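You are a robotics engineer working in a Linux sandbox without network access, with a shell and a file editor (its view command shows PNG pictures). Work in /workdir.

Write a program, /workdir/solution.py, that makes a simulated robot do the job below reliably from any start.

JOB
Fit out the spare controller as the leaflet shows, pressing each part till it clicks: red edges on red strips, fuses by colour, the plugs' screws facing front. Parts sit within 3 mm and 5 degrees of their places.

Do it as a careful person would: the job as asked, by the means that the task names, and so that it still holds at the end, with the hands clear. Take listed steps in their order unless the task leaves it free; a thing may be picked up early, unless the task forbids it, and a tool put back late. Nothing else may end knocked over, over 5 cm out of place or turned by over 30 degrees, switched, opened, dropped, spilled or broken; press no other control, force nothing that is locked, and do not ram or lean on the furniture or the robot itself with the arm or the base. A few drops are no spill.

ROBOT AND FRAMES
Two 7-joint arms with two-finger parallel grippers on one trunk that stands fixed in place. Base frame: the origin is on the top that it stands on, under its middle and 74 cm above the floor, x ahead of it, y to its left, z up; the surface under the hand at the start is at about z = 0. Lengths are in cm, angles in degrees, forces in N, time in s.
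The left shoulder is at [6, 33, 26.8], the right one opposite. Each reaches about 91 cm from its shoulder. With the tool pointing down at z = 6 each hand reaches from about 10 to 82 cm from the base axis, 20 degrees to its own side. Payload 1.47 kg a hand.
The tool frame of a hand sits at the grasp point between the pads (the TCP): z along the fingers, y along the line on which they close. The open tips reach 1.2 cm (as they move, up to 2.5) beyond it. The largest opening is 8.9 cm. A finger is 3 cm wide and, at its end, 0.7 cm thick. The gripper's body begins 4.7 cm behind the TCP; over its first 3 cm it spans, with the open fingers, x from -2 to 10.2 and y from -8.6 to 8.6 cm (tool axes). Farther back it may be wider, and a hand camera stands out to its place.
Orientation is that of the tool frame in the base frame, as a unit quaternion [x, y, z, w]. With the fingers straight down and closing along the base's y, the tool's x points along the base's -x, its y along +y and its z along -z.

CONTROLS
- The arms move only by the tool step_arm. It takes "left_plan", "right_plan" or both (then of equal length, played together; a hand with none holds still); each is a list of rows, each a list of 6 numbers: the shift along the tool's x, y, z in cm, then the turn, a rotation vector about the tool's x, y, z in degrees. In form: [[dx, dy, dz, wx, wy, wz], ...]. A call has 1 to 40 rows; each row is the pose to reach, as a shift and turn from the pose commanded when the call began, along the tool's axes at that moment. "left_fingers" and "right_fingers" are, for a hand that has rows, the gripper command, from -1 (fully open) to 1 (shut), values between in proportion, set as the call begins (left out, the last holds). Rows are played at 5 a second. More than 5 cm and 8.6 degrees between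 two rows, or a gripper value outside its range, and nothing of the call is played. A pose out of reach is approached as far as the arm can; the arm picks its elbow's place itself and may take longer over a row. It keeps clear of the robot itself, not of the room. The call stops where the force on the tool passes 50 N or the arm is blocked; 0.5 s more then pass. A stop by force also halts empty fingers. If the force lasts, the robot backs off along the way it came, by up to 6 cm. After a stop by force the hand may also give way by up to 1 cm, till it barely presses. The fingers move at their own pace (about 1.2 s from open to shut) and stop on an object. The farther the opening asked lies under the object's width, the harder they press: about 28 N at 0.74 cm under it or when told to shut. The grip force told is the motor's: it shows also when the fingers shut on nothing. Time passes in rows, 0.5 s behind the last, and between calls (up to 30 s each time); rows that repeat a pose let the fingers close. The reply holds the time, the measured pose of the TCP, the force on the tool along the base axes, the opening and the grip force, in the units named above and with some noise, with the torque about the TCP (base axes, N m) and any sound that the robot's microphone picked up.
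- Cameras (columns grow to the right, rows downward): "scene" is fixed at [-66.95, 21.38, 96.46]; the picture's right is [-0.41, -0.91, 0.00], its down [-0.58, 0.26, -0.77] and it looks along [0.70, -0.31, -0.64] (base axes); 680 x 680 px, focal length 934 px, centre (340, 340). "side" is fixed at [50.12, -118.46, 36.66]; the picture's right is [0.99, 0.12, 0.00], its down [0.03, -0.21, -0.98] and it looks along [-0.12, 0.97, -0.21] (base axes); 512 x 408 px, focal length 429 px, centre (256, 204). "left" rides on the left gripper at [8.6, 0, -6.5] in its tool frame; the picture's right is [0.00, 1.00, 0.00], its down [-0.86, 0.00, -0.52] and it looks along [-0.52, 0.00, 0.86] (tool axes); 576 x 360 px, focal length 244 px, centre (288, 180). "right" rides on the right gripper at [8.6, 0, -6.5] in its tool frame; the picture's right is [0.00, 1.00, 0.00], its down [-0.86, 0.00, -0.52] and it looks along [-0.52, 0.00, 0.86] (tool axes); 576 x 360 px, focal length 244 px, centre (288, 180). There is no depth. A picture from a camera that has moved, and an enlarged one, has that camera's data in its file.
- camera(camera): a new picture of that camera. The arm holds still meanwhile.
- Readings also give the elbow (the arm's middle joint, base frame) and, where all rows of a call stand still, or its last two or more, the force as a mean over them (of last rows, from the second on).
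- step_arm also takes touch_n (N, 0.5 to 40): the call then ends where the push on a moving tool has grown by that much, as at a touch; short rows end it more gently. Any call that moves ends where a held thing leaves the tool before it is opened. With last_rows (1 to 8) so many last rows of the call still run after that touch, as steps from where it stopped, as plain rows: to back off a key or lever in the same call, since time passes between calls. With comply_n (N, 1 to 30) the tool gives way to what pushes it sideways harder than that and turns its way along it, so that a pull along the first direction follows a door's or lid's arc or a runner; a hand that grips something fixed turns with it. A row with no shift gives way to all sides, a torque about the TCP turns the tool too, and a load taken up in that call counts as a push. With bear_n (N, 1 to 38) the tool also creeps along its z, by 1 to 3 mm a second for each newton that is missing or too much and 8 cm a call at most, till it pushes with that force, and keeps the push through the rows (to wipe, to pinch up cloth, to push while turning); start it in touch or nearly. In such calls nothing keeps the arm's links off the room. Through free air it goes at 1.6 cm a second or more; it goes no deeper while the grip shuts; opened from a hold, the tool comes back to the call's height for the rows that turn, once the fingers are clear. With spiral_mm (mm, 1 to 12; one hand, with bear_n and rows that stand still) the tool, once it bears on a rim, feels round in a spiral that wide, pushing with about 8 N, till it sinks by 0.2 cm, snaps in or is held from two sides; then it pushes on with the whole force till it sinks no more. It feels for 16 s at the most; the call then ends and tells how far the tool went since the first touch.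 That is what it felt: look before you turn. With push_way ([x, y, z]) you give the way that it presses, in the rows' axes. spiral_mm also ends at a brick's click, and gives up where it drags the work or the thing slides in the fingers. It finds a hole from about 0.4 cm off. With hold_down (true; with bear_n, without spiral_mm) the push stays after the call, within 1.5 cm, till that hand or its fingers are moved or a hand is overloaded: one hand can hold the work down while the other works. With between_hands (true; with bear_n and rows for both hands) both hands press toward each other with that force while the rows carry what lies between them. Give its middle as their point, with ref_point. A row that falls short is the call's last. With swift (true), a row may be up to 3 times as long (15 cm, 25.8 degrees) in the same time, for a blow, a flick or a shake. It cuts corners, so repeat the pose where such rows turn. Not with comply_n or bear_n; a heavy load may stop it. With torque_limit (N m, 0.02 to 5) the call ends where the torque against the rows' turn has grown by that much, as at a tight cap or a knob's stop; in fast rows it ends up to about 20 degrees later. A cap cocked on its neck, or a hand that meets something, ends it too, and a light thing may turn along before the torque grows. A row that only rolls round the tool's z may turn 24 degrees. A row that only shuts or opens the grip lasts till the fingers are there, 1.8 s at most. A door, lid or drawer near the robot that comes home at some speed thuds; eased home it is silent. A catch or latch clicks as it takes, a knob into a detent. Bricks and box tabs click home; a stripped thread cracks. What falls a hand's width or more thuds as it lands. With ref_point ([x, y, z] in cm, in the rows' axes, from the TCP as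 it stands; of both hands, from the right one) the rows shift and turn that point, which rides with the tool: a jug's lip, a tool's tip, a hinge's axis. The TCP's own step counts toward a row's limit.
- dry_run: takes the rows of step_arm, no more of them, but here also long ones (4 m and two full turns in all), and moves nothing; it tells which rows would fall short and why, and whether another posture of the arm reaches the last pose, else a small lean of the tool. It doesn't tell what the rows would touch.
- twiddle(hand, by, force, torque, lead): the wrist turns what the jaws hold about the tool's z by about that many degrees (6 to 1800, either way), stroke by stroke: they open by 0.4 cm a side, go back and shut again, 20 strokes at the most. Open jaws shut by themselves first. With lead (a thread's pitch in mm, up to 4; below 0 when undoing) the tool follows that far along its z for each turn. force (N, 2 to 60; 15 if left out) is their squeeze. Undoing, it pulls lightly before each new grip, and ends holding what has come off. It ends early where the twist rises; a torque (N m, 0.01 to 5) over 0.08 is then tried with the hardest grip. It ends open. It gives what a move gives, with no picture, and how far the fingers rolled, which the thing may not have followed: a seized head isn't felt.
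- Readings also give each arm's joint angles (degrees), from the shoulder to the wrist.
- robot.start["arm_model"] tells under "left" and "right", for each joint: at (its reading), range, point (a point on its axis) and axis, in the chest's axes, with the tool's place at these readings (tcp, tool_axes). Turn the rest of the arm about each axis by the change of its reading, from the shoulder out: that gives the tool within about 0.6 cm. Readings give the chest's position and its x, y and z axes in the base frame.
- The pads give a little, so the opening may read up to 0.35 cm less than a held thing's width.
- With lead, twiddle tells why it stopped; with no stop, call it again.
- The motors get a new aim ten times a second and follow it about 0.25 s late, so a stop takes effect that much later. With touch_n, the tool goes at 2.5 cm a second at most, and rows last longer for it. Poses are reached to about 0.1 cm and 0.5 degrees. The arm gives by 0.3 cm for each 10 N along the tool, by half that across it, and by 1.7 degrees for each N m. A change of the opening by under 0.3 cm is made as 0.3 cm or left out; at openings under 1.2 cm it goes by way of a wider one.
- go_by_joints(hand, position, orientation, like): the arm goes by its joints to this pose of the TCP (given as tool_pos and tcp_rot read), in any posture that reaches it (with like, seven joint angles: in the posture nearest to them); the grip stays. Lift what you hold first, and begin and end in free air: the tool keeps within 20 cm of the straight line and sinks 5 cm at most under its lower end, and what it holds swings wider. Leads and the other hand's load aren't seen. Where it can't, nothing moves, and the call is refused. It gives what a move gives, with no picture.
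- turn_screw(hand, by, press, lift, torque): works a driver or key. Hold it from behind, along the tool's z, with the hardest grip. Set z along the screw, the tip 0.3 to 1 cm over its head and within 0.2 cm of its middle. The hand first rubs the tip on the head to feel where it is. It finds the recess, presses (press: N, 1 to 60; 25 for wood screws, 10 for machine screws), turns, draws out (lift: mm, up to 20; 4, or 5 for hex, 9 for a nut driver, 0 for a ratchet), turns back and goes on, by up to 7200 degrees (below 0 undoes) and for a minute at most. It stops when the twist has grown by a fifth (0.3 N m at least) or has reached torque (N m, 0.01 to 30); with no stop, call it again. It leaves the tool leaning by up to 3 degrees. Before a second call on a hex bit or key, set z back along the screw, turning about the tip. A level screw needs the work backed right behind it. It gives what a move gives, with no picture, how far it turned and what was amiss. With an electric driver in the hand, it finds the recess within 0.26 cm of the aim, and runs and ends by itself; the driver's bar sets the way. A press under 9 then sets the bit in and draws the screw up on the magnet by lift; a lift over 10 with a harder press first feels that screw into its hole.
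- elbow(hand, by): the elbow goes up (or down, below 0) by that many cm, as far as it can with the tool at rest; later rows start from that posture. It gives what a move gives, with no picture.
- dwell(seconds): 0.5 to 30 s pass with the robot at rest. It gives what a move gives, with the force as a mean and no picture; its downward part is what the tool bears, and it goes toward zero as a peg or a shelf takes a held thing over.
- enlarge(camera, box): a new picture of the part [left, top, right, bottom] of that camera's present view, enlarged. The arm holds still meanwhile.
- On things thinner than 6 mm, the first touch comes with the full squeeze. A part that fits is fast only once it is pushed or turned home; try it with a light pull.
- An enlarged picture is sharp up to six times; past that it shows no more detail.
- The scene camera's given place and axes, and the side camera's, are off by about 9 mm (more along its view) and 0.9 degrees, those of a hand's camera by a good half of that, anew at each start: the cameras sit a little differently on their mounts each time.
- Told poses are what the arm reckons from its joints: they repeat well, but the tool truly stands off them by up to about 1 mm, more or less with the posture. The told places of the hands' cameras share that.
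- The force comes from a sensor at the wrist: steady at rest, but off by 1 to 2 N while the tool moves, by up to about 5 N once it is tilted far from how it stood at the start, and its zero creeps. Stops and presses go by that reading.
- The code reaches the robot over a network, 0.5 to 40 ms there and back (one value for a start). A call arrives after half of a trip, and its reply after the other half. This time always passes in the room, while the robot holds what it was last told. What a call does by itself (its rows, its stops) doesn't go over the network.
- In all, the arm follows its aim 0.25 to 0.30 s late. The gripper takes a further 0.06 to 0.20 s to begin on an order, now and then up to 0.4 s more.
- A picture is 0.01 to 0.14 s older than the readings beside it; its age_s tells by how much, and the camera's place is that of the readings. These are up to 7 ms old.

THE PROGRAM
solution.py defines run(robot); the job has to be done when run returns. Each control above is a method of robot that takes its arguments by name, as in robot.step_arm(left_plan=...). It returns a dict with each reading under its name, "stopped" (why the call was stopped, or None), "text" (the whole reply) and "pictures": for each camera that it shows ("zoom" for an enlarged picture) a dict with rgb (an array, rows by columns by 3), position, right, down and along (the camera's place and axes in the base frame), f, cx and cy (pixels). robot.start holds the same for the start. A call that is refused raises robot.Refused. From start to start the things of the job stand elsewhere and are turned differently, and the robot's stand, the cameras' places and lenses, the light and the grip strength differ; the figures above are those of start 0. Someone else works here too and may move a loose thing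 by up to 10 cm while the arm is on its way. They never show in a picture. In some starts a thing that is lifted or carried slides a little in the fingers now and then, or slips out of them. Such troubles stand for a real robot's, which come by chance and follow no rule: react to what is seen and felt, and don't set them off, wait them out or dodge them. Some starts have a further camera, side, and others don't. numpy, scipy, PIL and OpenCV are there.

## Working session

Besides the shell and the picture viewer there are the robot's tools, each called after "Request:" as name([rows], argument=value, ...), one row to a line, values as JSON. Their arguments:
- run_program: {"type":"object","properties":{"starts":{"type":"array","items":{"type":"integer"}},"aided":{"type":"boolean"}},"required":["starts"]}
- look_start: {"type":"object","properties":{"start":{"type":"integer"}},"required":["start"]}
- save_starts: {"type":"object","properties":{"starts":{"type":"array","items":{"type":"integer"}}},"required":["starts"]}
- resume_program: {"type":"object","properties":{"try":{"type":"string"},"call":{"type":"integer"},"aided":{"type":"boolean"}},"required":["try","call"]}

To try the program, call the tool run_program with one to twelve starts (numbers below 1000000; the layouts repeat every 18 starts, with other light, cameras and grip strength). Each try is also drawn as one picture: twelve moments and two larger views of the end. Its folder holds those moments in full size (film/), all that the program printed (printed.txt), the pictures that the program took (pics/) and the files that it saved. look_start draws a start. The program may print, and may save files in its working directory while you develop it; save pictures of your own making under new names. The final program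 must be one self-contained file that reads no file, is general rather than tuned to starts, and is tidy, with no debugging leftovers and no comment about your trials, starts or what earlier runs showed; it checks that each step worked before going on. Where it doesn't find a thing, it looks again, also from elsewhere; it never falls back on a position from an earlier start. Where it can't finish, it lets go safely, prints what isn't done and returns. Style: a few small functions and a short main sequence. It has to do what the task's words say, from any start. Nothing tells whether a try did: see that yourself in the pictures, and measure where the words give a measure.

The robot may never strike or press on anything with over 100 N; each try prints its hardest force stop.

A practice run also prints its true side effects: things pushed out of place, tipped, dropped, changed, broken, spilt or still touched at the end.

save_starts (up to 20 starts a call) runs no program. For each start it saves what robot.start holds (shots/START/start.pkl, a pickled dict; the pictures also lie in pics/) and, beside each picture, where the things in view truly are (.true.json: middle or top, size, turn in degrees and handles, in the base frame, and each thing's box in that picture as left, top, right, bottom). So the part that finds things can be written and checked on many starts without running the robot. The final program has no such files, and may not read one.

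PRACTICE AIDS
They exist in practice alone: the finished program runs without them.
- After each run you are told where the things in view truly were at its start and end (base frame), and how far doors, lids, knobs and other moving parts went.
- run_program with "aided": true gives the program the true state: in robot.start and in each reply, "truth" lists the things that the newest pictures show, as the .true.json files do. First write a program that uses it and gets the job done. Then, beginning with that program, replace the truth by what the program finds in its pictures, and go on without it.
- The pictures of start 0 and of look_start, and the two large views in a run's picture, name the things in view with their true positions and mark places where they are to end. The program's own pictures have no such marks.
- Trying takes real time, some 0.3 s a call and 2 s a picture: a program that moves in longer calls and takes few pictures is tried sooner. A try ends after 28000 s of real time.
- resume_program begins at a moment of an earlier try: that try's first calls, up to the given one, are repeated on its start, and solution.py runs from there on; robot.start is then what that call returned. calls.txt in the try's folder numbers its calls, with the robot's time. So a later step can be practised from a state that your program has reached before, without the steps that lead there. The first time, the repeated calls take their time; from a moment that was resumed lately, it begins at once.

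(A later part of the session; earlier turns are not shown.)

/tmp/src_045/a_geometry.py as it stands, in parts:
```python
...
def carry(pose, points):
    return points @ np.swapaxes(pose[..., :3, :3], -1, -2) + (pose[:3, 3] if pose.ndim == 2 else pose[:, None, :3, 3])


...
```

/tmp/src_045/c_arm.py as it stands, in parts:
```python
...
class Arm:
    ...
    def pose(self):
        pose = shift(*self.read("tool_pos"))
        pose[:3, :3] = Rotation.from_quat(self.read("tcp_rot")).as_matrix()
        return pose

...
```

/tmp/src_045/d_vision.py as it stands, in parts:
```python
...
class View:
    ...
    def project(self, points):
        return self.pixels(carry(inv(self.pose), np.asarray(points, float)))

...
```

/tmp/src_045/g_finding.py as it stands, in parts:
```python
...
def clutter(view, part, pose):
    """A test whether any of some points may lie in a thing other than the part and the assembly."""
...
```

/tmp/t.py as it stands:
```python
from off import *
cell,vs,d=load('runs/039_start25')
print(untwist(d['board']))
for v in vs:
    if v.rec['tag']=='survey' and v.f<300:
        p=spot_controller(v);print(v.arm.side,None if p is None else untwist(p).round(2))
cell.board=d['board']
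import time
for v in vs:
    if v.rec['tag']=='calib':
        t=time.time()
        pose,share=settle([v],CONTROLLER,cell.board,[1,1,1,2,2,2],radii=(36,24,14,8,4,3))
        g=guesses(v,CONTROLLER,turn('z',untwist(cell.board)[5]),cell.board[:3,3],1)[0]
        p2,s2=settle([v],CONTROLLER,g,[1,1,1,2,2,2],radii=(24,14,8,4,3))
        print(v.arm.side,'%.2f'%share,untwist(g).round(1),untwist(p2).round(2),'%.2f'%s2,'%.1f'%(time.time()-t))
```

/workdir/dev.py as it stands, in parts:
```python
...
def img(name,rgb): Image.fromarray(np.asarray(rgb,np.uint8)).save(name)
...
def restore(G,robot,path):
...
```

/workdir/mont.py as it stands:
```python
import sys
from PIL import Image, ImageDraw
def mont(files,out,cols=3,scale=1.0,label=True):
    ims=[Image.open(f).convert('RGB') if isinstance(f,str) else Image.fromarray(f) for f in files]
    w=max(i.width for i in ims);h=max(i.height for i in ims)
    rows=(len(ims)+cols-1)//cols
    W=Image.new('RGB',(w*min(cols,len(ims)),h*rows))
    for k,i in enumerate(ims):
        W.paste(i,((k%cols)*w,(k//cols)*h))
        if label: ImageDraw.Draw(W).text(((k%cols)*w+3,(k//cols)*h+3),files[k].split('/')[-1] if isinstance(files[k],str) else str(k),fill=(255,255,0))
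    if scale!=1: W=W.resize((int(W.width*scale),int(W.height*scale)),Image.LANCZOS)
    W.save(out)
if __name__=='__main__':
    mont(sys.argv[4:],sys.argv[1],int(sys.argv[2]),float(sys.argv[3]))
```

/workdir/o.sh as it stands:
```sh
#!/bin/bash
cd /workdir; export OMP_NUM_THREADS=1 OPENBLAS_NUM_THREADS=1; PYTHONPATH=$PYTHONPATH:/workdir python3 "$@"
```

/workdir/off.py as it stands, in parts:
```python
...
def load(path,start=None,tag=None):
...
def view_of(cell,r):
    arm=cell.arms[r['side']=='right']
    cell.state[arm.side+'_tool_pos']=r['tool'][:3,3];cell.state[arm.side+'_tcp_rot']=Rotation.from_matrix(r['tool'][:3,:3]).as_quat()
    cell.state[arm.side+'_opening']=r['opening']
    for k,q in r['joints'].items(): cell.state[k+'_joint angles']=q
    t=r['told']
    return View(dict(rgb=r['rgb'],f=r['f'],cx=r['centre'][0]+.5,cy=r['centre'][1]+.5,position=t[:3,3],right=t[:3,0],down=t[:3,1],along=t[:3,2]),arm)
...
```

```bash
cd /workdir && cat src/c_arm.py src/e_cell.py
```

```text
# ---------------------------------------------------------------- arms

LIFT = 7            # how far above a grip the hand arrives and leaves


class Chain:
    """Kinematics of one arm, for many postures at once."""

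    def __init__(self, model, chest):
        self.at, self.axis = np.array(model["at"]), np.array(model["axis"])
        self.low, self.high = np.array(model["range"]).T
        self.low[1] = -75                   # leaning back further, the arm may change its posture unasked
        self.hand = np.sign(self.axis[0, 2])    # the arms are mirror images
        self.point = np.array(model["point"]) + chest
        self.tool = shift(*np.add(model["tcp"], chest))
        self.tool[:3, :3] = Rotation.from_matrix(np.transpose(model["tool_axes"])).as_matrix()

    def forward(self, postures):
        """The tool poses, and the points and axes of the joints."""
        turns = (np.atleast_2d(postures) - self.at)[:, :, None] * self.axis
        spin = Rotation.from_rotvec(turns.reshape(-1, 3), degrees=True).as_matrix().reshape(-1, 7, 3, 3)
        links = np.tile(np.eye(4), (len(spin), 7, 1, 1))
        links[..., :3, :3], links[..., :3, 3] = spin, self.point - np.einsum("njab,jb->nja", spin, self.point)
        for joint in range(1, 7):
            links[:, joint] = links[:, joint - 1] @ links[:, joint]
        points, axes = (np.einsum("njab,jb->nja", links[..., :3, :3], v) for v in (self.point, self.axis))
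        return links[:, 6] @ self.tool, points + links[..., :3, 3], axes

    def solve(self, goals, postures, relax=1.0, steps=30):
        """Damped least squares; while `relax` acts, the joints drift off their ends and the elbow keeps its swing."""
        q = np.array(postures, float)
        swing = q[:, 2].copy()
        for step in range(steps):
            tool, points, axes = self.forward(q)
            spin = Rotation.from_matrix(goals[..., :3, :3] @ tool[:, :3, :3].transpose(0, 2, 1)).as_rotvec()
            error = np.c_[(goals[..., :3, 3] - tool[:, :3, 3]) / 30, spin][..., None]
            jt = np.concatenate([np.cross(axes, tool[:, None, :3, 3] - points) / 30, axes], 2)
            j = jt.transpose(0, 2, 1)
            pull = .6 * (np.clip(q, self.low + 25, self.high - 25) - q) + np.outer(swing - q[:, 2], np.eye(7)[2]) * .1
            pull = np.radians(pull)[..., None] * relax * (step < steps - 5)
            move = (pull + jt @ np.linalg.solve(j @ jt + 1e-3 * np.eye(6), error - j @ pull))[..., 0]
            q += np.degrees(move) / np.maximum(1, 2 * abs(move).max(1))[:, None]
            q[:, ::2] = (q[:, ::2] + 180) % 360 - 180 if relax else q[:, ::2]
            q[:, 1::2] = np.clip(q, self.low, self.high)[:, 1::2]
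        return q, (norm(error[..., 0], axis=1) < 2e-3) & (self.leeway(q).min(1) > (7 if relax else 2))

    def leeway(self, postures):
        return np.minimum(postures - self.low, self.high - postures)

    def postures(self, goals):
        """Postures that reach the goals, and the number of the goal that each one reaches."""
        shapes = np.array([(0, 0, 0, 110, 0, 80, 0), (0, 0, 0, 110, 75, 50, 0), (-40, -20, 45, 150, 35, 50, 0),
                           (-75, -15, 65, 160, -148, -35, 0), (-75, 15, 80, 155, 148, -30, 0)])
        shapes = np.vstack([shapes, shapes[1:] * [-1, 1, -1, 1, -1, 1, 1]])
        seeds = np.vstack([shapes + self.hand * heading(goal[:3, 3] - self.point[0]) * np.eye(7)[0] for goal in goals])
        index = np.repeat(np.arange(len(goals)), len(shapes))
        rolls = (inv(self.forward(seeds)[0]) @ np.array(goals)[index])[:, :2, :2]
        seeds[:, 6] = self.hand * np.degrees(np.arctan2(rolls[:, 1, 0] - rolls[:, 0, 1], rolls[:, 0, 0] + rolls[:, 1, 1]))
        q, solved = self.solve(np.array(goals)[index], seeds)
        return q[solved], index[solved]

    def balls(self, postures):
        """Tool poses, and centres and radii of balls that cover the arm from the shoulder to the wrist."""
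        tool, p, axes = self.forward(postures)
        spans = [(0, 2, (.2, .45, .7, .9), 7.5), (3, 4, (.15, .3, .45), 7.5), (3, 4, (.6, .8, 1), 6), (4, 6, (.35,), 6)]
        balls = [(p[:, joint] + side * reach * axes[:, joint], radius) for joint, reach, radius in ((1, 5, 7), (3, 7, 7)) for side in BOTH]
        balls += [(p[:, a] + t * (p[:, b] - p[:, a]), radius) for a, b, ts, radius in spans for t in ts]
        balls += [(p[:, 6] - 8 * tool[:, :3, 2], 5.5)]
        return tool, np.stack([centre for centre, _ in balls], 1), np.array([radius for _, radius in balls])


class Arm:
    """One arm with its gripper and camera."""

    def __init__(self, cell, side):
        self.cell, self.side = cell, side
        self.chain = Chain(cell.state["arm_model"][side], cell.state["chest position"])
        self.base = self.chain.point[0] * [1, 1, 0]
        self.target = self.pose     # the pose last commanded, from which rows count
        self.mount = np.eye(4)      # how the camera sits off its told place
        self.balance = None         # gains that take out the camera's colour cast
        self.part = None            # what the fingers hold ...
        self.held = None            # ... and its pose in the tool frame

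    def read(self, name):
        return np.array(self.cell.state[f"{self.side}_{name}"])

    @property
    def other(self):
        return next(arm for arm in self.cell.arms if arm is not self)

    @property
    def joints(self):
        return self.read("joint angles")

    @property
    def opening(self):
        return float(self.read("opening"))

    @property
    def pose(self):
        pose = shift(*self.read("tool_pos"))
        pose[:3, :3] = Rotation.from_quat(self.read("tcp_rot")).as_matrix()
        return pose

    def clearance(self, postures, obstacles, other=None, opening=None):
        """For each posture, the least distance to the obstacles, the arms' bases and the other arm (in posture `other`)."""
        tool, centres, radii = self.chain.balls(postures)
        shape = [PALM.skin(4), finger_model(opening or self.opening).skin(3.5)]
        if self.part:
            shape.append(carry(self.held, self.part.model.hull.skin(3)))
        points = np.concatenate([carry(tool, np.vstack(shape)), centres], 1)
        pad = np.r_[np.zeros(points.shape[1] - len(radii)), radii]
        gaps = [model.distance(carry(inv(pose), points)) - pad for model, pose in obstacles]
        for arm in self.cell.arms:
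            column = norm(points - np.clip(points, arm.base, arm.chain.point[0]), axis=-1) - 5.3 - pad
            gaps.append(column if arm is not self else np.delete(column, np.s_[-len(radii):-5], 1))
        gaps += [np.delete(norm(points - centres[:, [k]], axis=-1) - 6 - pad, np.s_[-len(radii):-2], 1) for k in (0, 1, 4, 5)]
        if other is not False:
            tool, centres, radii = self.other.chain.balls(self.other.joints if other is None else other)
            gaps += [norm(points - centres[:, [k]], axis=-1) - radius - pad for k, radius in enumerate(radii)]
            gaps += [model.distance(carry(inv(tool), points)) - pad for model in (PALM, finger_model(self.other.opening))]
        return np.min([gap.min(1) for gap in gaps], 0)

    def route(self, goal):
        """Postures to pass on a clear way to the goal posture, or None."""
        start, obstacles = self.joints, self.cell.obstacles()
        ends = self.clearance([start, goal], obstacles) - .3

        def clear(a, b):
            steps = np.linspace(a, b, int(abs(b - a).max() / 4) + 3)
            margin = np.min([end + abs(steps - q).max(1) / 15 for end, q in zip(ends, (start, goal))], 0)
            return (self.clearance(steps, obstacles) > np.minimum(margin, 2)).all()

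        if clear(start, goal):
            return [goal]
        spread = np.random.default_rng(0).normal(size=(240, 7)) * np.linspace(.2, 1.4, 240)[:, None]
        middles = start + np.resize([.5, .2, .8], 240)[:, None] * (goal - start)
        vias = np.clip(middles + spread * [35, 25, 15, 25, 25, 30, 50], self.chain.low + 15, self.chain.high - 15)
        vias = vias[self.clearance(vias, obstacles) > 3]
        firsts, lasts = [], []
        for via in vias[np.argsort(norm(vias - start, axis=1) + norm(vias - goal, axis=1))][:60]:
            there, on = clear(start, via), clear(via, goal)
            if there and on:
                return [via, goal]
            firsts, lasts = firsts + [via] * int(there), lasts + [via] * int(on)
        return next(([a, b, goal] for a in firsts[:6] for b in lasts[:6] if clear(a, b)), None)

    def swing(self, posture):
        """Goes straight to a posture by the joints, in halves where the tool's way bows much. False if it ends elsewhere."""
        start = self.joints
        tools = self.chain.forward(np.linspace(start, posture, 9))[0]
        if norm((tools - np.linspace(tools[0], tools[-1], 9))[:, :3, 3], axis=1).max() < 6:
            try:
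                reply = self.cell.call("go_by_joints", hand=self.side, position=tools[-1, :3, 3].tolist(), like=posture.tolist(),
                                       orientation=Rotation.from_matrix(tools[-1, :3, :3]).as_quat().tolist())
                self.target = self.pose if reply["stopped"] else tools[-1]
                self.cell.check_hold(reply)
                if reply["stopped"]:
                    raise Trouble(f"the {self.side} arm met something on its way")
                miss, lean = self.joints - posture, np.radians(posture[1])
                miss[[0, 2]] = miss[0] + miss[2] * np.cos(lean), miss[2] * np.sin(lean)     # these joints line up at no lean
                if abs(miss).max() > 25: dev.P('FLIP', self.side, start, posture, self.joints)  # dev
                return abs(miss).max() < 30
            except self.cell.robot.Refused:
                dev.P('REFUSED', self.side, start, posture)  # dev
                if abs(posture - start).max() < 12:
                    return False
        return self.swing((start + posture) / 2) and self.swing(posture)

    def travel(self, posture):
        """Goes to a posture by a clear way. False if it can't."""
        for _ in range(3):
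            vias = self.route(posture)
            if vias is None:
                break
            if all(self.swing(via) for via in vias):
                return True
        return False

    def strain(self, postures):
        """How cramped postures are."""
        ends = np.maximum(0, 25 - self.chain.leeway(postures)).sum(1)
        return (abs(postures[:, 2]) + np.maximum(0, abs(postures[:, 4]) - 90) + ends * 3) / 70

    def options(self, goals, costs=0, margin=1.5, other=None, opening=None):
        """The clear ways to stand at the goals, as (cost, number of the goal, posture), the cheapest first."""
        q, index = self.chain.postures(goals)
        if not len(q):
            return []
        room = self.clearance(q, self.cell.obstacles(), other, opening)
        cost = self.strain(q) + abs(q - self.joints).max(1) / 150 + np.resize(costs, len(goals))[index] + np.maximum(0, 3 - room) / 4
        cost += self.cell.random.random(len(q)) * self.cell.setbacks
        return [(cost[k], index[k], q[k]) for k in np.argsort(cost) if room[k] > margin]

    def can_advance(self, posture, goal, opening):
        """Whether the tool can go on from a posture to a goal close by."""
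        q, solved = self.chain.solve(goal, [posture], relax=0, steps=8)
        return solved[0] and self.clearance(q, self.cell.tall, False, opening)[0] > .4

    def park(self, other=None):
        """Goes high up and near its own base, well clear of the other arm (in posture `other`). False if it can't."""
        now, shapes = self.joints, ((-48, 128, 100), (-42, 100, 120), (-35, 60, 80))
        spots = np.array([(bearing, lean, 0, elbow, 0, wrist, np.clip(now[6], -90, 90))
                          for lean, elbow, wrist in shapes for bearing in (-15, -45, 15, 0, 40, -80, -120)])
        room, away = self.clearance(spots, self.cell.obstacles(), other), abs(spots - now).max(1)
        cost = np.where(away < 3, -9, np.arange(len(spots)) * .13 + away / 100) + np.maximum(0, 10 - room) / 3
        return any(away[k] < 3 or self.travel(spots[k]) for k in np.argsort(cost + 99 * (room < .8))[:8] if room[k] > .8)

    def go(self, posture):
        """Sends the other arm out of the way and goes to a posture. False if it can't."""
        return (self.other.park(posture) or self.park() and self.other.park(posture)) and self.travel(posture)

    def step(self, rows, **options):
        reply = self.cell.call("step_arm", **{self.side + "_plan": np.array(rows, float).tolist()}, **options)
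        goal = self.target @ twist(rows[-1])
        lag = untwist(inv(goal) @ self.pose)
        if "bear_n" in options or norm(lag[:2]) > .25 or norm(lag[3:]) > 1.5:
            self.target = self.pose
        else:
            self.target = goal @ shift(0, 0, lag[2] * bool(reply["stopped"] or abs(lag[2]) > .25))
        self.cell.check_hold(reply)
        return reply

    def move(self, goal, pace=2.5, **options):
        """Moves the tool in a straight line, by `pace` cm a row at the most. False if it doesn't get there."""
        way = untwist(inv(self.target) @ goal)
        count = int(np.clip(np.ceil(max(norm(way[:3]) / pace, norm(way[3:]) / 7)), 1, 39))
        reply = self.step([way * min(1, (k + 1) / count) for k in range(count + 1)], **options)
        return not reply["stopped"] and norm((goal - self.pose)[:3, 3]) < .3

    def line_up(self, goal):
        """Moves to a pose in free air, and nudges the tool till its sticky joints have it there."""
        self.move(goal)
        for _ in range(4):
            miss = (goal - self.pose)[:3, 3]
            if norm(miss[:2]) > .035:
                self.move(shift(*miss * .8) @ self.target)
        self.target = self.pose

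    def fingers(self, opening):
        self.step([[0] * 6], **{self.side + "_fingers": float(np.clip(1 - 2 * opening / FULL_OPENING, -1, 1))})

    def rise(self, height=LIFT):
        self.move(shift(0, 0, height) @ self.target, pace=1.5)

    def enlarged(self, middle, share):
        """An enlarged picture of a share of the view's width; its middle is given in shares of the view, too."""
        frame, half = np.array(self.cell.start["pictures"][self.side]["rgb"].shape[1::-1]), np.clip(share, 1 / 6, 1) / 2
        middle = np.clip(middle, half, 1 - half)
        corners = np.r_[(middle - half) * frame, (middle + half) * frame].round().astype(int).tolist()
        return View(self.cell.call("enlarge", camera=self.side, box=corners)["pictures"]["zoom"], self)

    def picture(self, target=None, width=None):
        """A picture from this hand; with a target, enlarged to show `width` cm round it."""
        if target is None:
            return View(self.cell.call("camera", camera=self.side)["pictures"][self.side], self)
        lens = self.cell.start["pictures"][self.side]
        x, y, depth = carry(inv(self.pose @ CAMERA @ self.mount), np.array(target, float))
        scale = lens["f"] / depth / np.array(lens["rgb"].shape[1::-1])
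        return self.enlarged(.5 + scale * [x, y], width * scale[1])

    def aim(self, target, distance, elevations, bearings=range(0, 360, 30), rolls=(0,), drawback=lambda camera: 0):
        """Points the camera at a target. A bearing is the way it looks, seen from above; the first elevation is preferred.

        `drawback` adds to the cost of a camera's pose. False if the hand can't get there.
        """
        angles = list(itertools.product(elevations, bearings, rolls))
        cameras = [shift(*target) @ turn("z", bearing + 90) @ turn("x", 90 + elevation) @ shift(0, 0, -distance) @ turn("z", roll)
                   for elevation, bearing, roll in angles]
        costs = [abs(angle[0] - elevations[0]) / 8 + drawback(camera) for angle, camera in zip(angles, cameras)]
        return any(self.travel(posture) for _, _, posture in self.options(cameras @ inv(CAMERA @ self.mount), costs)[:8])
# ---------------------------------------------------------------- the bench

Sighting = collections.namedtuple("Sighting", "colour place area")
BENCH = np.moveaxis(np.mgrid[0:70, -60:60, 0:1][..., 0], 0, -1).astype(float)


class Cell:
    """The robot and what it knows of the bench."""

    def __init__(self, robot):
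        self.robot, self.start, self.state = robot, robot.start, dict(robot.start)
        self.arms = [Arm(self, side) for side in ("left", "right")]
        self.parts = part_list()
        self.board = None                   # the controller's pose
        self.tall = [(MAST, np.eye(4))]     # tall things, as (model, pose)
        self.room = None                    # for each point of BENCH, how far round it the bench lay bare
        self.reference = None               # a picture of the controller from before the present part was handled
        self.sightings = []                 # patches that may be parts
        self.clicked = False                # whether the present part was heard to click
        self.setbacks = 0                   # failed attempts at the present part; they make the plans vary
        self.random = np.random.default_rng(0)

    def call(self, name, **arguments):
        reply = getattr(self.robot, name)(**arguments)
        self.state.update(reply)
        self.clicked |= any(line.startswith("heard") and ("snap" in line or "click" in line) for line in reply["text"].splitlines())
        dev.trace(name, arguments, reply)  # dev
        return reply

    def check_hold(self, reply):
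        for arm in self.arms:
            if arm.part and (arm.opening < .15 or f"({arm.side} hand): the held thing left" in reply["text"]):
                part, arm.part = arm.part, None
                self.expect(part, arm.pose[:3, 3])
                raise Trouble(f"the {part.name} slipped out of the fingers")

    def assembly(self):
        """The controller and the parts fitted so far, as (model, pose)."""
        return [(CONTROLLER, self.board)] + [(part.model, self.board @ part.seats[0]) for part in self.parts if part.fitted]

    def obstacles(self):
        """What a travelling arm keeps clear of."""
        fitted = [(model.hull, pose) for model, pose in self.assembly()[-2:]] if self.board is not None else []
        return [(LITTER, np.eye(4)), *self.tall, *fitted]

    def floor(self, margin=0):
        """A function that gives the height of the bench or the assembly under points, with all boxes widened by a margin."""
        corners = np.vstack([carry(inv(self.board) @ pose, model.corners) for model, pose in self.assembly()]).reshape(-1, 8, 3)
        low, high = corners.min(1) - margin, corners.max(1) + [margin, margin, 0]

        def height(points):
            x, y, _ = carry(inv(self.board), points).T[..., None]
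            return (high[:, 2] * ((x > low[:, 0]) & (x < high[:, 0]) & (y > low[:, 1]) & (y < high[:, 1]))).max(1)

        return height

    def off_controller(self, place):
        """How far a place lies beside the controller."""
        return CONTROLLER.distance(carry(inv(self.board), np.r_[place[:2], 1]))

    def expect(self, part, place):
        self.sightings.append(Sighting(part.colour, np.r_[place[:2], 1], part.area))

    def forget(self, place, reach=2):
        self.sightings = [sighting for sighting in self.sightings if norm((sighting.place - place)[:2]) > reach]
```

```bash
cd /workdir && cat src/f_survey.py src/g_finding.py; cat t.py; cat exp/e48.py; cat exp/e49.py; cat build.py
```

```text
# ---------------------------------------------------------------- looking the bench over

LOOKOUTS = [("right", 28, -30), ("left", 26, 14), ("right", 48, -26), ("left", 30, -6), ("right", 28, -48), ("left", 24, 30)]


def bare(views, points):
    """Which of the points on the bench lie bare in any of the pictures."""
    return np.any([view.lookup(ndimage.binary_opening(view.bench, np.ones((9, 9))), points) for view in views], 0)


class Relief:
    """The wall and the leaflets that lean toward it, charted in the controller's frame from where they hide the bench."""

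    CORNER, CELLS = np.array([-110, -40, 0]), (220, 110, 45)

    def __init__(self, cell, views):
        ground = carry(cell.board, np.moveaxis(np.indices((*self.CELLS[:2], 1))[..., 0], 0, -1) + self.CORNER)
        regions = ndimage.label(bare(views, ground))[0]
        bench = regions == 1 + np.bincount(regions.ravel())[1:].argmax()
        wall = np.flatnonzero(bench.sum(0) > 8).max()
        off_bases = np.all([norm(ground - arm.base, axis=-1) > 14 for arm in cell.arms], 0)
        hidden = ndimage.binary_opening(~bench & off_bases, np.ones((8, 8)))
        hidden[:, :9 - self.CORNER[1]] = False
        height = hidden * ndimage.maximum_filter1d(np.minimum((hidden.cumsum(1) + 1) * LEAFLET_SLOPE, LEAFLET_HEIGHT), 11, 0)
        height[:, wall + 1:] = np.inf
        self.bare, self.height = bench, height  # dev
        self.field = ndimage.distance_transform_edt(np.arange(self.CELLS[2]) >= height[..., None]) - .5

    def distance(self, points):
        return ndimage.map_coordinates(self.field, (points - self.CORNER).reshape(-1, 3).T, order=1, mode="nearest").reshape(points.shape[:-1])


def patches(view, colour):
    """The patches of a colour that have bare bench round them."""
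    _, _, stats, middles = cv2.connectedComponentsWithStats(cv2.morphologyEx(np.uint8(view.mask(colour)), cv2.MORPH_CLOSE, np.ones((5, 5))))
    circle = np.array([turn("z", angle)[:3, 0] for angle in range(0, 360, 15)])
    for (*corner, width, height, count), place in zip(stats[1:], view.ground(middles[1:], 1)):
        scale = carry(inv(view.pose), place)[2] / view.f
        whole = min(corner) > 0 and (np.add(corner, (width, height)) < view.size).all()
        ring = place + circle * (2.5 + scale * max(width, height) / 2)
        if whole and .25 < count * scale ** 2 < 120 and view.lookup(view.bench, ring).mean() > .3:
            yield Sighting(colour, place, count * scale ** 2)


def vacant(view, place):
    """Whether a picture shows nothing but bench at a place."""
    return view.lookup(view.bench, place + np.array(list(itertools.product(row(5, .5), row(5, .5), [0])))).all()


def candidates(cell, view, colour):
    """The patches of a colour that are no part of the controller or a tall thing. The white bridge may stand astride the controller."""
    known = cell.tall + cell.assembly()[:colour != "white"]
    return [patch for patch in patches(view, colour) if cell.off_controller(patch.place) < 58
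            and min(model.distance(carry(inv(pose), patch.place)) for model, pose in known) > .3]


def note(cell, view):
    """Brings the sightings up to date with a picture."""
    cell.sightings = [old for old in cell.sightings if not vacant(view, old.place)]
    for colour in sorted({part.colour for part in cell.parts if not part.fitted}):
        cell.sightings += candidates(cell, view, colour)


def look_out(cell, side, x, y):
    """Pictures from high above a spot: the whole view, and its quarters enlarged. No pictures if the hand can't get there."""
    arm = cell.arms[side == "right"]
    if cell.board is not None:
        arm.other.park()
    if not arm.aim((x, y, 0), 50, (90, 80, 70)):
        dev.P('lookout', side, x, y, 'no way')  # dev
        return []
    views = [arm.picture()] + [arm.enlarged(middle, .55) for middle in itertools.product((0, 1), repeat=2)]
    [dev.keep(view, 'survey') for view in views]  # dev
    return views


def spot_controller(view):
    """The controller's pose, if the picture shows it."""
    cool = (view.tone[..., 1] < -.15) | (view.tone[..., 2] > .25)
    _, _, stats, middles = cv2.connectedComponentsWithStats(cv2.morphologyEx(np.uint8(cool), cv2.MORPH_CLOSE, np.ones((9, 9))))
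    fits = [settle([view], CONTROLLER, guess, [1, 1, .1, .3, .3, 8], radii=(8, 5, 3, 3))
            for blob in 1 + np.argsort(-stats[1:, cv2.CC_STAT_AREA])[:2]
            for guess in guesses(view, CONTROLLER, np.eye(4), view.ground(middles[[blob]], PCB_TOP)[0], 2)]
    pose, share = max(fits, key=lambda result: result[1], default=(None, 0))
    return pose if share > .45 else None


def calibrate(cell):
    """Finds how the hands' cameras are mounted, and the controller's exact pose, from pictures all round it."""
    seen = []
    for arm in cell.arms:
        arm.other.park()
        outward = heading(cell.board[:3, 3] - arm.chain.point[0])
        for elevations, bearings in (((50, 60), (-100, -80, -60)), ((80, 70), (-130, -110, -90, -70)), ((55, 65), (0, 20, -20)),
                                     ((80, 70), (130, 110, 90, 70)), ((50, 60), (100, 80, 60))):
            if not arm.aim(cell.board[:3, 3], 22, elevations, outward + np.array(bearings)):
                continue
            view = arm.picture(cell.board[:3, 3], 20)
            dev.keep(view, 'calib')  # dev
            offset = guesses(view, CONTROLLER, np.eye(4), cell.board[:3, 3], 1)[0] - cell.board
            pose, share = settle([view], CONTROLLER, shift(*offset[:3, 3]) @ cell.board, [1, 1, 1, 2, 2, 2], radii=(24, 14, 8, 4, 3, 3))
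            dev.P('calib', arm.side, untwist(pose), share, cell.state['time'])  # dev
            if share > .45:
                seen.append((cell.arms.index(arm), view.told, inv(view.pose) @ pose))
    if min(sum(hand == k for hand, _, _ in seen) for k in (0, 1)) < 2:
        raise Trouble("the controller can't be seen well enough")

    def misses(values):
        *mounts, board = values.reshape(3, 6)
        errors = [untwist(inv(cell.board @ twist(board)) @ told @ twist(mounts[hand]) @ pose) for hand, told, pose in seen]
        return np.r_[np.ravel(errors / np.repeat([.05, .12], 3)), values / ([.5, .5, 1.5, .6, .6, .6] * 2 + [9, 9, .04, .06, .06, 9])]

    *mounts, board = least_squares(misses, np.zeros(18), loss="soft_l1", f_scale=2).x.reshape(3, 6)
    dev.P('resid', misses(np.r_[np.ravel(mounts), board])[:-18].reshape(-1, 6) * np.repeat([.05, .12], 3), mounts)  # dev
    cell.board = cell.board @ twist(board)
    dev.P('board', untwist(cell.board))  # dev
    for arm, mount in zip(cell.arms, mounts):
        arm.mount = twist(mount)


def survey(cell):
    """Finds the controller and the tall things, calibrates the cameras and notes where parts may lie."""
    for arm in cell.arms:
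        arm.rise(max(0, LEAFLET_HEIGHT + 13 - arm.pose[2, 3]))
    cell.tall[1:] = [(Model(box("white", 135, 0, 200, 300, 0, LEAFLET_HEIGHT)), np.eye(4))]
    lookouts, views, board = list(LOOKOUTS), [], None
    while board is None or len(lookouts) > 4:
        if not lookouts:
            raise Trouble("the controller is nowhere in view")
        latest = look_out(cell, *lookouts.pop(0))
        board = spot_controller(latest[0]) if latest and board is None else board
        views += latest
    cell.board = board
    cell.tall[1] = Relief(cell, views), cell.board
    calibrate(cell)
    for lookout in lookouts:
        views += look_out(cell, *lookout)
    cell.tall[1] = Relief(cell, views), cell.board
    cell.room = ndimage.distance_transform_edt(bare(views, BENCH))
    for view in views:
        note(cell, view)
# ---------------------------------------------------------------- finding a part

FAR_LOOKOUTS = [("right", 55, -45), ("left", 50, 15), ("right", 12, -12), ("left", 12, 12), ("right", 15, -62), ("left", 20, 55)]


def landed(view, model, pose, floor):
    """The pose slid along the line of sight till the model rests on what is under it."""
    for _ in range(2):
        points, sight = carry(pose, model.skin(norm(model.size) / 12)), carry(pose, model.middle) - view.pose[:3, 3]
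        pose = shift(*sight / sight[2] * np.percentile(floor(points) - points[:, 2], 97)) @ pose
    return pose


def tumbled_guesses(view, model, spot):
    """Likely poses of a model that may lie at any tilt near a spot."""
    turns = [turn("x", np.degrees(np.arccos(up))) @ turn("z", 137.5 * k) for k, up in enumerate(row(60, 2 / 60))]
    turns += [turn("x", angle) for angle in (0, 90, 180, 270)] + [turn("y", angle) for angle in (90, 270)]
    floor = view.arm.cell.floor(-.05)
    return [landed(view, model, guess, floor) for turned in turns
            for guess in guesses(view, model, shift(0, 0, spot[2] - 1) @ model.lying(turned), spot, 2)]


def recognise(views, part, spot, any_tilt=False):
    """The part's likeliest pose near a spot, as (how much speaks for it, quality from 0 to 1, pose). Fitted parts don't count."""
    model, cell, results = part.model, views[0].arm.cell, [(0, 0, np.eye(4))]
    others = cell.assembly()
    twins = [carry(cell.board @ twin.seats[0], twin.model.middle) for twin in cell.parts if twin.fitted and twin.colour == part.colour]
    if any_tilt:
        tries, spread = tumbled_guesses(views[0], model, spot), [.3, .3, .3, 10, 10, 10]
    else:
        tries, spread = [guess for rest in part.rests for guess in guesses(views[0], model, rest, spot, 4)], [.3, .3, .1, 2, 2, 8]

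    def colours(pose):
        return np.sum([resemblance(view, model, pose, others) for view in views], 0)

    for guess in sorted(tries, key=lambda guess: -colours(guess)[0])[:24]:
        pose, share = settle(views, model, guess, spread, others, (20, 14, 7, 5, 3, 3)[not any_tilt:])
        alike, area = colours(pose)
        dev.P('  guess', part.name, untwist(pose).round(1), 'share %.2f alike %.2f of %.2f' % (share, alike, area))  # dev
        if all(norm((carry(pose, model.middle) - twin)[:2]) > .9 for twin in twins):
            results.append((share ** 2 * alike, share * np.clip(alike / (area + .1) / .3, 0, 1), pose))
    evidence, quality, pose = max(results, key=lambda result: result[0])
    if quality and len(part.seats) == 1 and facing(views, model, pose, others) < 0:
        pose = settle(views, model, pose @ turn("z", 180), spread, others)[0]
    return evidence, quality, pose


def close_views(arm, part, spot):
    """Enlarged pictures of a spot: from where the hand is and, if it can get there, from another side."""
    width, first = 1.5 + 1.5 * norm(part.model.size), (arm.pose @ CAMERA)[:3, 2]
    views, around = [arm.picture(spot, width)], spot + np.array(list(itertools.product(BOTH / 2, BOTH / 2, (-.3, .3))))

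    def drawback(camera):
        return 40 * max(0, camera[:3, 2] @ first - .89) + 4 * hidden(arm.cell.assembly(), camera, around)

    if arm.aim(spot, 24, (52, 60, 44), drawback=drawback):
        views.append(arm.picture(spot, width))
    [dev.keep(view, 'part', part=part.name, spot=spot, second=k) for k, view in enumerate(views)]  # dev
    return views


def look_at(cell, spot, distance):
    """Brings one hand's camera over a spot, and returns that arm."""
    for arm in sorted(cell.arms, key=lambda arm: abs(norm(spot - arm.base) - 40)):
        arm.other.park()
        arm.fingers(FULL_OPENING)
        if arm.aim(spot, distance, (85, 75, 62, 50)):
            return arm
    return None


def inspect(cell, part, spot):
    """The part's pose and a test for clutter round it, if it lies on the bench at the spot; otherwise None."""
    cell.forget(spot)
    arm = look_at(cell, spot, 24)
    if arm is None:
        return None
    overview = arm.picture(spot, 20 + part.model.size[0])
    dev.keep(overview, 'wide', part=part.name, spot=spot)  # dev
    note(cell, overview)
    near = [patch for patch in candidates(cell, overview, part.colour) if norm(patch.place - spot) < 2.5]
    if near:
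        spot = max(near, key=lambda patch: patch.area).place
    elif vacant(overview, spot) or cell.off_controller(spot) < 0 and part.colour != "white":
        return None
    views = close_views(arm, part, spot)
    rivals = {other.area: other for other in reversed(cell.parts) if other.colour == part.colour and not other.fitted}
    for any_tilt in (False, True)[:1 + (cell.setbacks > 1 and bool(near))]:
        (_, quality, pose), best = max(((recognise(views, rival, spot, any_tilt), rival) for rival in rivals.values()), key=lambda pair: pair[0][0])
        dev.P('inspect', arm.side, spot.round(1), best.name, 'quality %.2f' % quality, 't=%.0f' % cell.state['time'], any_tilt)  # dev
        if quality > .42:
            return (pose, clutter(overview, part, pose)) if best.area == part.area else None
    return None


def take_reference(cell):
    """Pictures the controller from above, so that a part that falls on it can be told from the rest."""
    arm = look_at(cell, cell.board[:3, 3], 27)
    cell.reference = arm and arm.picture(cell.board[:3, 3], 24)
    arm and dev.keep(cell.reference, 'ref')  # dev


def search_controller(cell, part):
    """The part's pose and a test for clutter round it, if it has come to lie on or against the controller; otherwise None."""
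    arm = cell.reference.arm
    arm.fingers(FULL_OPENING)
    if not arm.go(cell.reference.posture):
        return None
    arm.other.travel(cell.reference.other_posture)      # so that its shadow falls as it did
    overview = arm.picture(cell.board[:3, 3], 24)
    dev.keep(overview, 'again', part=part.name)  # dev
    changed = overview.changes(cell.reference)
    _, _, stats, middles = cv2.connectedComponentsWithStats(np.uint8(changed))
    spots, areas = overview.ground(middles[1:], 2.2), stats[1:, cv2.CC_STAT_AREA] * (25 / overview.f) ** 2
    strays = [spots[k] for k in np.argsort(-areas) if areas[k] > .7 and cell.off_controller(spots[k]) < 1.5]
    dev.P('strays', np.round(strays, 1).tolist(), areas[areas > .3].round(1))  # dev
    for spot in strays[:2]:
        if arm.go(overview.posture):
            views = close_views(arm, part, spot)
            views[0].blank(~overview.lookup(ndimage.binary_dilation(changed, iterations=3), views[0].everywhere(2.2)))
            _, quality, pose = recognise(views, part, spot, any_tilt=True)
            dev.P('stray', untwist(pose).round(1), 'quality %.2f' % quality)  # dev
            if quality > .33:
                return pose, clutter(overview, part, pose)
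    return None


def locate(cell, part):
    """Inspects the sightings of the part's colour, the likeliest first; looks the bench over again when they run out."""
    if part.left_at is not None:
        pose, part.left_at = part.left_at, None
        return pose, lambda points: False
    found = search_controller(cell, part) if cell.setbacks and cell.reference else None
    lookouts, passed = LOOKOUTS + FAR_LOOKOUTS, []
    while not found:
        ranked = sorted(((abs(np.log(area / part.area)) + norm(place - cell.board[:3, 3]) / 60, *place)
                         for colour, place, area in cell.sightings
                         if colour == part.colour and all(norm(place - spot) > 2 for spot in passed)))
        if ranked and ranked[0][0] < (2.2 if len(lookouts) > len(FAR_LOOKOUTS) else 3) and len(passed) < 30:
            passed.append(np.array(ranked[0][1:]))
            found = inspect(cell, part, passed[-1])
        elif lookouts:
            for view in look_out(cell, *lookouts.pop(0)):
                note(cell, view)
        else:
            raise Trouble(f"the {part.name} is nowhere to be found")
    return found


def clutter(view, part, pose):
    """A test whether any of some points may lie in a thing other than the part and the assembly."""
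    known = np.zeros(view.bench.shape, np.uint8)
    pieces = np.vstack([carry(place, model.corners) for model, place in view.arm.cell.assembly()]).reshape(-1, 8, 3)
    for corners in (carry(pose, part.model.corners), *pieces):
        cv2.fillConvexPoly(known, cv2.convexHull(view.project(corners).astype(np.int32)), 1)
    shade = view.unlike("table") < np.minimum(.9, view.unlike("black") - .3)
    things, white = ~view.bench & ~shade & (cv2.dilate(known, np.ones((9, 9))) == 0), view.mask("white")
    in_holder = carry(pose, part.model.corners)[:, 2].min() > .3
    layers = [(ndimage.binary_opening(things & mask, np.ones((3, 3))), height) for mask, height in ((~white, 2.6), (white, 1.3 if in_holder else 4.4))]
    return lambda points: any((view.lookup(mask, points) & (points[:, 2] < height)).any() for mask, height in layers)
from off import *
import time
cell=dev.restore(globals(),types.SimpleNamespace(start={}),'045_start51/ck07')
recs=pickle.load(open('/tmp/rf51.pkl','rb'))
part=cell.parts[7];cell.setbacks=0
wides=[r for r in recs if r['tag']=='wide'];hov=[r for r in recs if r['tag']=='hover']
for w,h in ((0,0),(1,1),(5,4),(6,5),(7,6)):
    v=view_of(cell,wides[w]);pose=hov[h]['pose'];cl=clutter(v,part,pose)
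    print('---',carry(pose,part.model.middle))
    t=time.time();G=loose_grips(cell,part,pose);ok=[g for g in G if finger_room(cell,pose@g.tool,g.width,cl)]
    print(len(G),len(ok),[('%.1f'%g.cost,'w%.2f'%g.width,abs(g.tool[:3,1]).round(1),round(tilt(pose@g.tool))) for g in ok[:8:2]],'%.1fs'%(time.time()-t))
    t=time.time();N=nudges(cell,part,pose,cl)
    N=[n for n in N if not any(cl(carry(n[1], finger_model(0).skin(.35)) + n[2] * share) for share in (0, .5, 1))]
    print(len(N),[('%.1f'%c,untwist(T)[:3].round(1),p.round(1)) for c,T,p in N[:3]],'%.1fs'%(time.time()-t))
    im=v.rgb.copy()
    for c,T,p in N[:1]:
        for q in v.project(carry(T,finger_model(0).skin(.35)[finger_model(0).skin(.35)[:,2]>2.3])): cv2.circle(im,tuple(q.astype(int)),1,(0,255,255))
        a,b=v.project(np.array([T[:3,3]*[1,1,0],T[:3,3]*[1,1,0]+p])).astype(int);cv2.arrowedLine(im,tuple(a),tuple(b),(255,0,255))
    dev.img('v/n%d.png'%w,im)
_wo=ways_out
def ways_out(cell, part, pose, cluttered):
    w=_wo(cell, part, pose, cluttered)
    if w: return w
    foot=carry(pose, part.model.skin(.4))* [1, 1, 0] + [0, 0, .3]
    return [DRAG*s for s in [turn("z", angle)[:3, 0] for angle in range(0, 360, 45)] if not any(cluttered(foot+r*s) or cell.off_controller(pose[:3,3]+r*s)<3 for r in (1,2,3,4))]
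def run(robot):
    cell = Cell(robot)
    survey(cell)
    dev.checkpoint(cell, cell.parts[0])
    for k in (7,8,0,6,5,9,11,13):
        part=cell.parts[k]
        try:
            pose, cl = locate(cell, part)
            if carry(pose, part.model.corners)[:,2].min()>.3: continue
            ok=drag(cell, part, pose, cl)
            if ok:
                got=inspect(cell, part, cell.sightings[-1].place) or inspect(cell, part, carry(pose, part.model.middle)*[1,1,0]+[0,0,1])
                dev.P('RES',part.name,untwist(pose).round(1),'->',got and (carry(got[0],part.model.middle)-carry(pose,part.model.middle)).round(1), got and untwist(got[0]@inv(pose))[3:].round())
            else: dev.P('RES',part.name,'no drag')
        except Trouble as t: dev.P('TROUBLE',t)
    dev.save()
def run(robot):
    cell = dev.restore(globals(), robot, '050_start53/ck00')
    rng=np.random.default_rng(0)
    for k,n in ((7,16),(0,12)):
        part=cell.parts[k]
        if k==0: cell.sightings=[s for s in cell.sightings if norm(s.place[:2]-[29.7,10.9])<3]
        pose, cl = locate(cell, part)
        origin=carry(pose,part.model.middle)
        for t in range(n):
            mid=carry(pose,part.model.middle)
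            skin = carry(pose, part.model.skin(.2))
            top = np.r_[skin[skin[:, 2] > skin[:, 2].max() - .2, :2].mean(0), skin[:, 2].max()]
            home=origin-mid
            h=heading(home)+rng.uniform(-50,50) if norm(home)>2 else rng.uniform(0,360)
            way=3*turn('z',h)[:3,0]
            rel=(0,90)[t%2]; force=(3,7)[t//2%2]
            tools=[shift(*top) @ turn("z", h+rel+f) @ DOWN @ shift(0, 0, -tip_length(0)) for f in (0,180)]
            options = [(cost, arm, tools[j], q) for arm in cell.arms for cost, j, q in arm.options([backed(x,LIFT) for x in tools], 0, .8, False, 1)[:3]]
            if not options: continue
            _,arm,tool,q=min(options,key=lambda o:o[0])
            arm.go(q);arm.fingers(0);arm.move(backed(tool,1));arm.move(shift(0,0,-.3)@tool,pace=.2,touch_n=2)
            z0=arm.pose[2,3]-tip_length(0)
            bear(arm, force, [[*way @ arm.pose[:3, :3] * min(j / 12, 1), 0, 0, 0] for j in range(15)], comply_n=10)
            z1=arm.pose[2,3]-tip_length(0)
            arm.move(backed(arm.target, LIFT), pace=1.5)
            got=inspect(cell, part, (mid+way*.5)*[1,1,0]+[0,0,1])
            if not got: dev.P('RES lost');break
            d=carry(got[0],part.model.middle)-mid
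            dev.P('RES',part.name,'way in part',(way@pose[:3,:3]/3).round(1),'rel',rel,'force',force,'tips %.2f %.2f'%(z0,z1),'moved %.1f of 3'%(d@way/3),'turn',untwist(got[0]@inv(pose))[3:].round())
            pose=got[0]
import sys,glob,re
# python3 build.py [final] [extra files]
args=sys.argv[1:]
final='final' in args
extra=[a for a in args if a!='final']
files=sorted(glob.glob('/workdir/src/*.py'))+extra
text='\n\n\n'.join(open(f).read().strip('\n') for f in files)+'\n'
if final:
    text=''.join(l for l in text.splitlines(True) if not l.rstrip().endswith('# dev'))
else:
    text=text.replace('from scipy.spatial.transform import Rotation\n','from scipy.spatial.transform import Rotation\nimport sys; sys.path.insert(0,"/workdir"); import dev\n',1)
open('/workdir/solution.py','w').write(text)
compile(text,'solution.py','exec')
print(len(text.splitlines()),'lines')
```

```bash
cd /workdir && python3 build.py && ls /tmp/rf51.pkl && ./o.sh t.py 2>&1 | tail -30 && python3 mont.py v/m.png 3 1 v/n0.png v/n1.png v/n5.png v/n6.png v/n7.png
```

```text
1759 lines
/tmp/rf51.pkl
--- [ 20.754 -23.506   0.277]
368 23 [('3.4', 'w1.88', array([0., 1., 0.]), 13), ('3.5', 'w2.13', array([0. , 1. , 0.3]), 1), ('3.7', 'w1.88', array([0., 1., 0.]), 13), ('4.0', 'w2.08', array([0. , 1. , 0.3]), 1)] 2.3s
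nudges 6 210
0 [] 1.0s
--- [ 21.345 -24.001   0.258]
356 0 [] 2.2s
nudges 10 210
0 [] 1.0s
--- [39.189 -1.061  0.235]
332 0 [] 2.2s
nudges 10 270
7 [('-1.4', array([39. , -3.2,  2.5]), array([-0.8,  4.3,  0. ])), ('-1.1', array([38.3,  1.8,  2.5]), array([-0.8, -4.3,  0. ])), ('-1.1', array([39.2, -3.2,  2.5]), array([-2.2,  3.8,  0. ]))] 1.1s
--- [39.491 -2.91   0.231]
320 0 [] 2.1s
nudges 12 270
4 [('-1.1', array([38.7, -5.1,  2.5]), array([-0.8,  4.3,  0. ])), ('-1.1', array([38.6, -0.1,  2.5]), array([-0.8, -4.3,  0. ])), ('-0.1', array([38.7, -5.3,  2.5]), array([-0.8,  4.3,  0. ]))] 1.1s
--- [39.804 -5.174  0.217]
324 0 [] 2.1s
nudges 15 270
2 [('-2.1', array([38.9, -2.4,  2.5]), array([-0.8, -4.3,  0. ])), ('-1.8', array([39. , -7.4,  2.5]), array([-0.8,  4.3,  0. ]))] 1.1s
```

View /workdir/v/m.png

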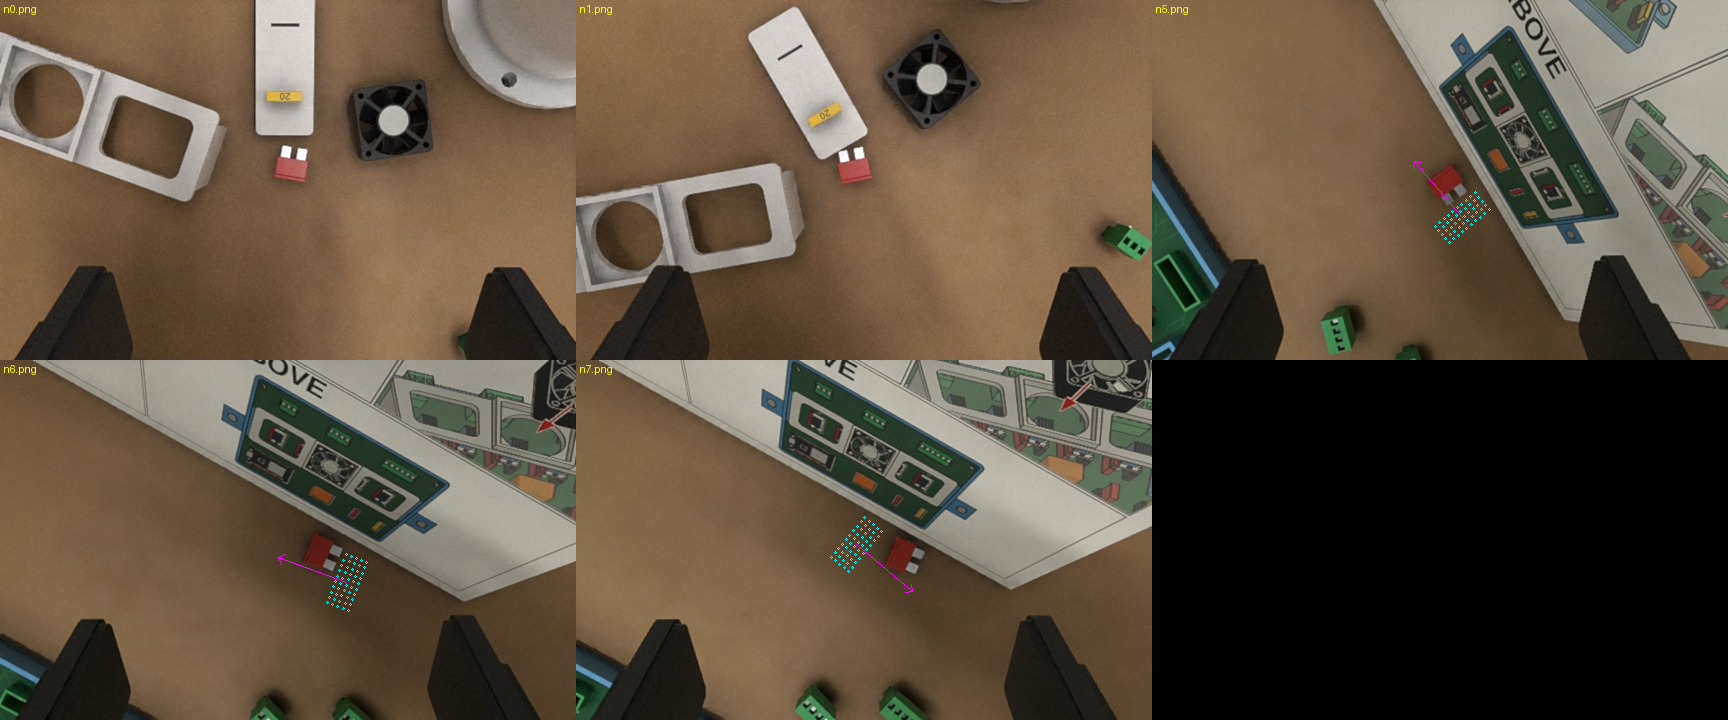

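```bash
cd /workdir && cat > t2.py <<'EOF'
from off import *
import time
cell=dev.restore(globals(),types.SimpleNamespace(start={}),'045_start51/ck07')
recs=pickle.load(open('/tmp/rf51.pkl','rb'))
part=cell.parts[7];cell.setbacks=0
wides=[r for r in recs if r['tag']=='wide'];hov=[r for r in recs if r['tag']=='hover']
for w,h in ((0,0),(1,1)):
    v=view_of(cell,wides[w]);pose=hov[h]['pose'];cl=clutter(v,part,pose)
    mid=carry(pose,part.model.middle)
    im=cv2.resize(v.rgb,None,fx=3,fy=3)
    for dx in np.arange(-5,5,.2):
        for dy in np.arange(-5,5,.2):
            p=np.array([[mid[0]+dx,mid[1]+dy,.1]])
            q=(v.project(p)[0]*3).astype(int)
            if cl(p): cv2.circle(im,tuple(q),2,(0,255,0))
    for q in v.project(carry(pose,part.model.corners))*3: cv2.circle(im,tuple(q.astype(int)),2,(0,0,255),-1)
    dev.img('v/n%d.png'%w,im[200:800,500:1300])
    print(v.pose[:3,3]-mid)
EOF
./o.sh t2.py; python3 mont.py v/m.png 2 1 v/n0.png v/n1.png
```

```text
[ 0.262 -1.194 24.62 ]
[-1.225 -0.911 24.63 ]
```

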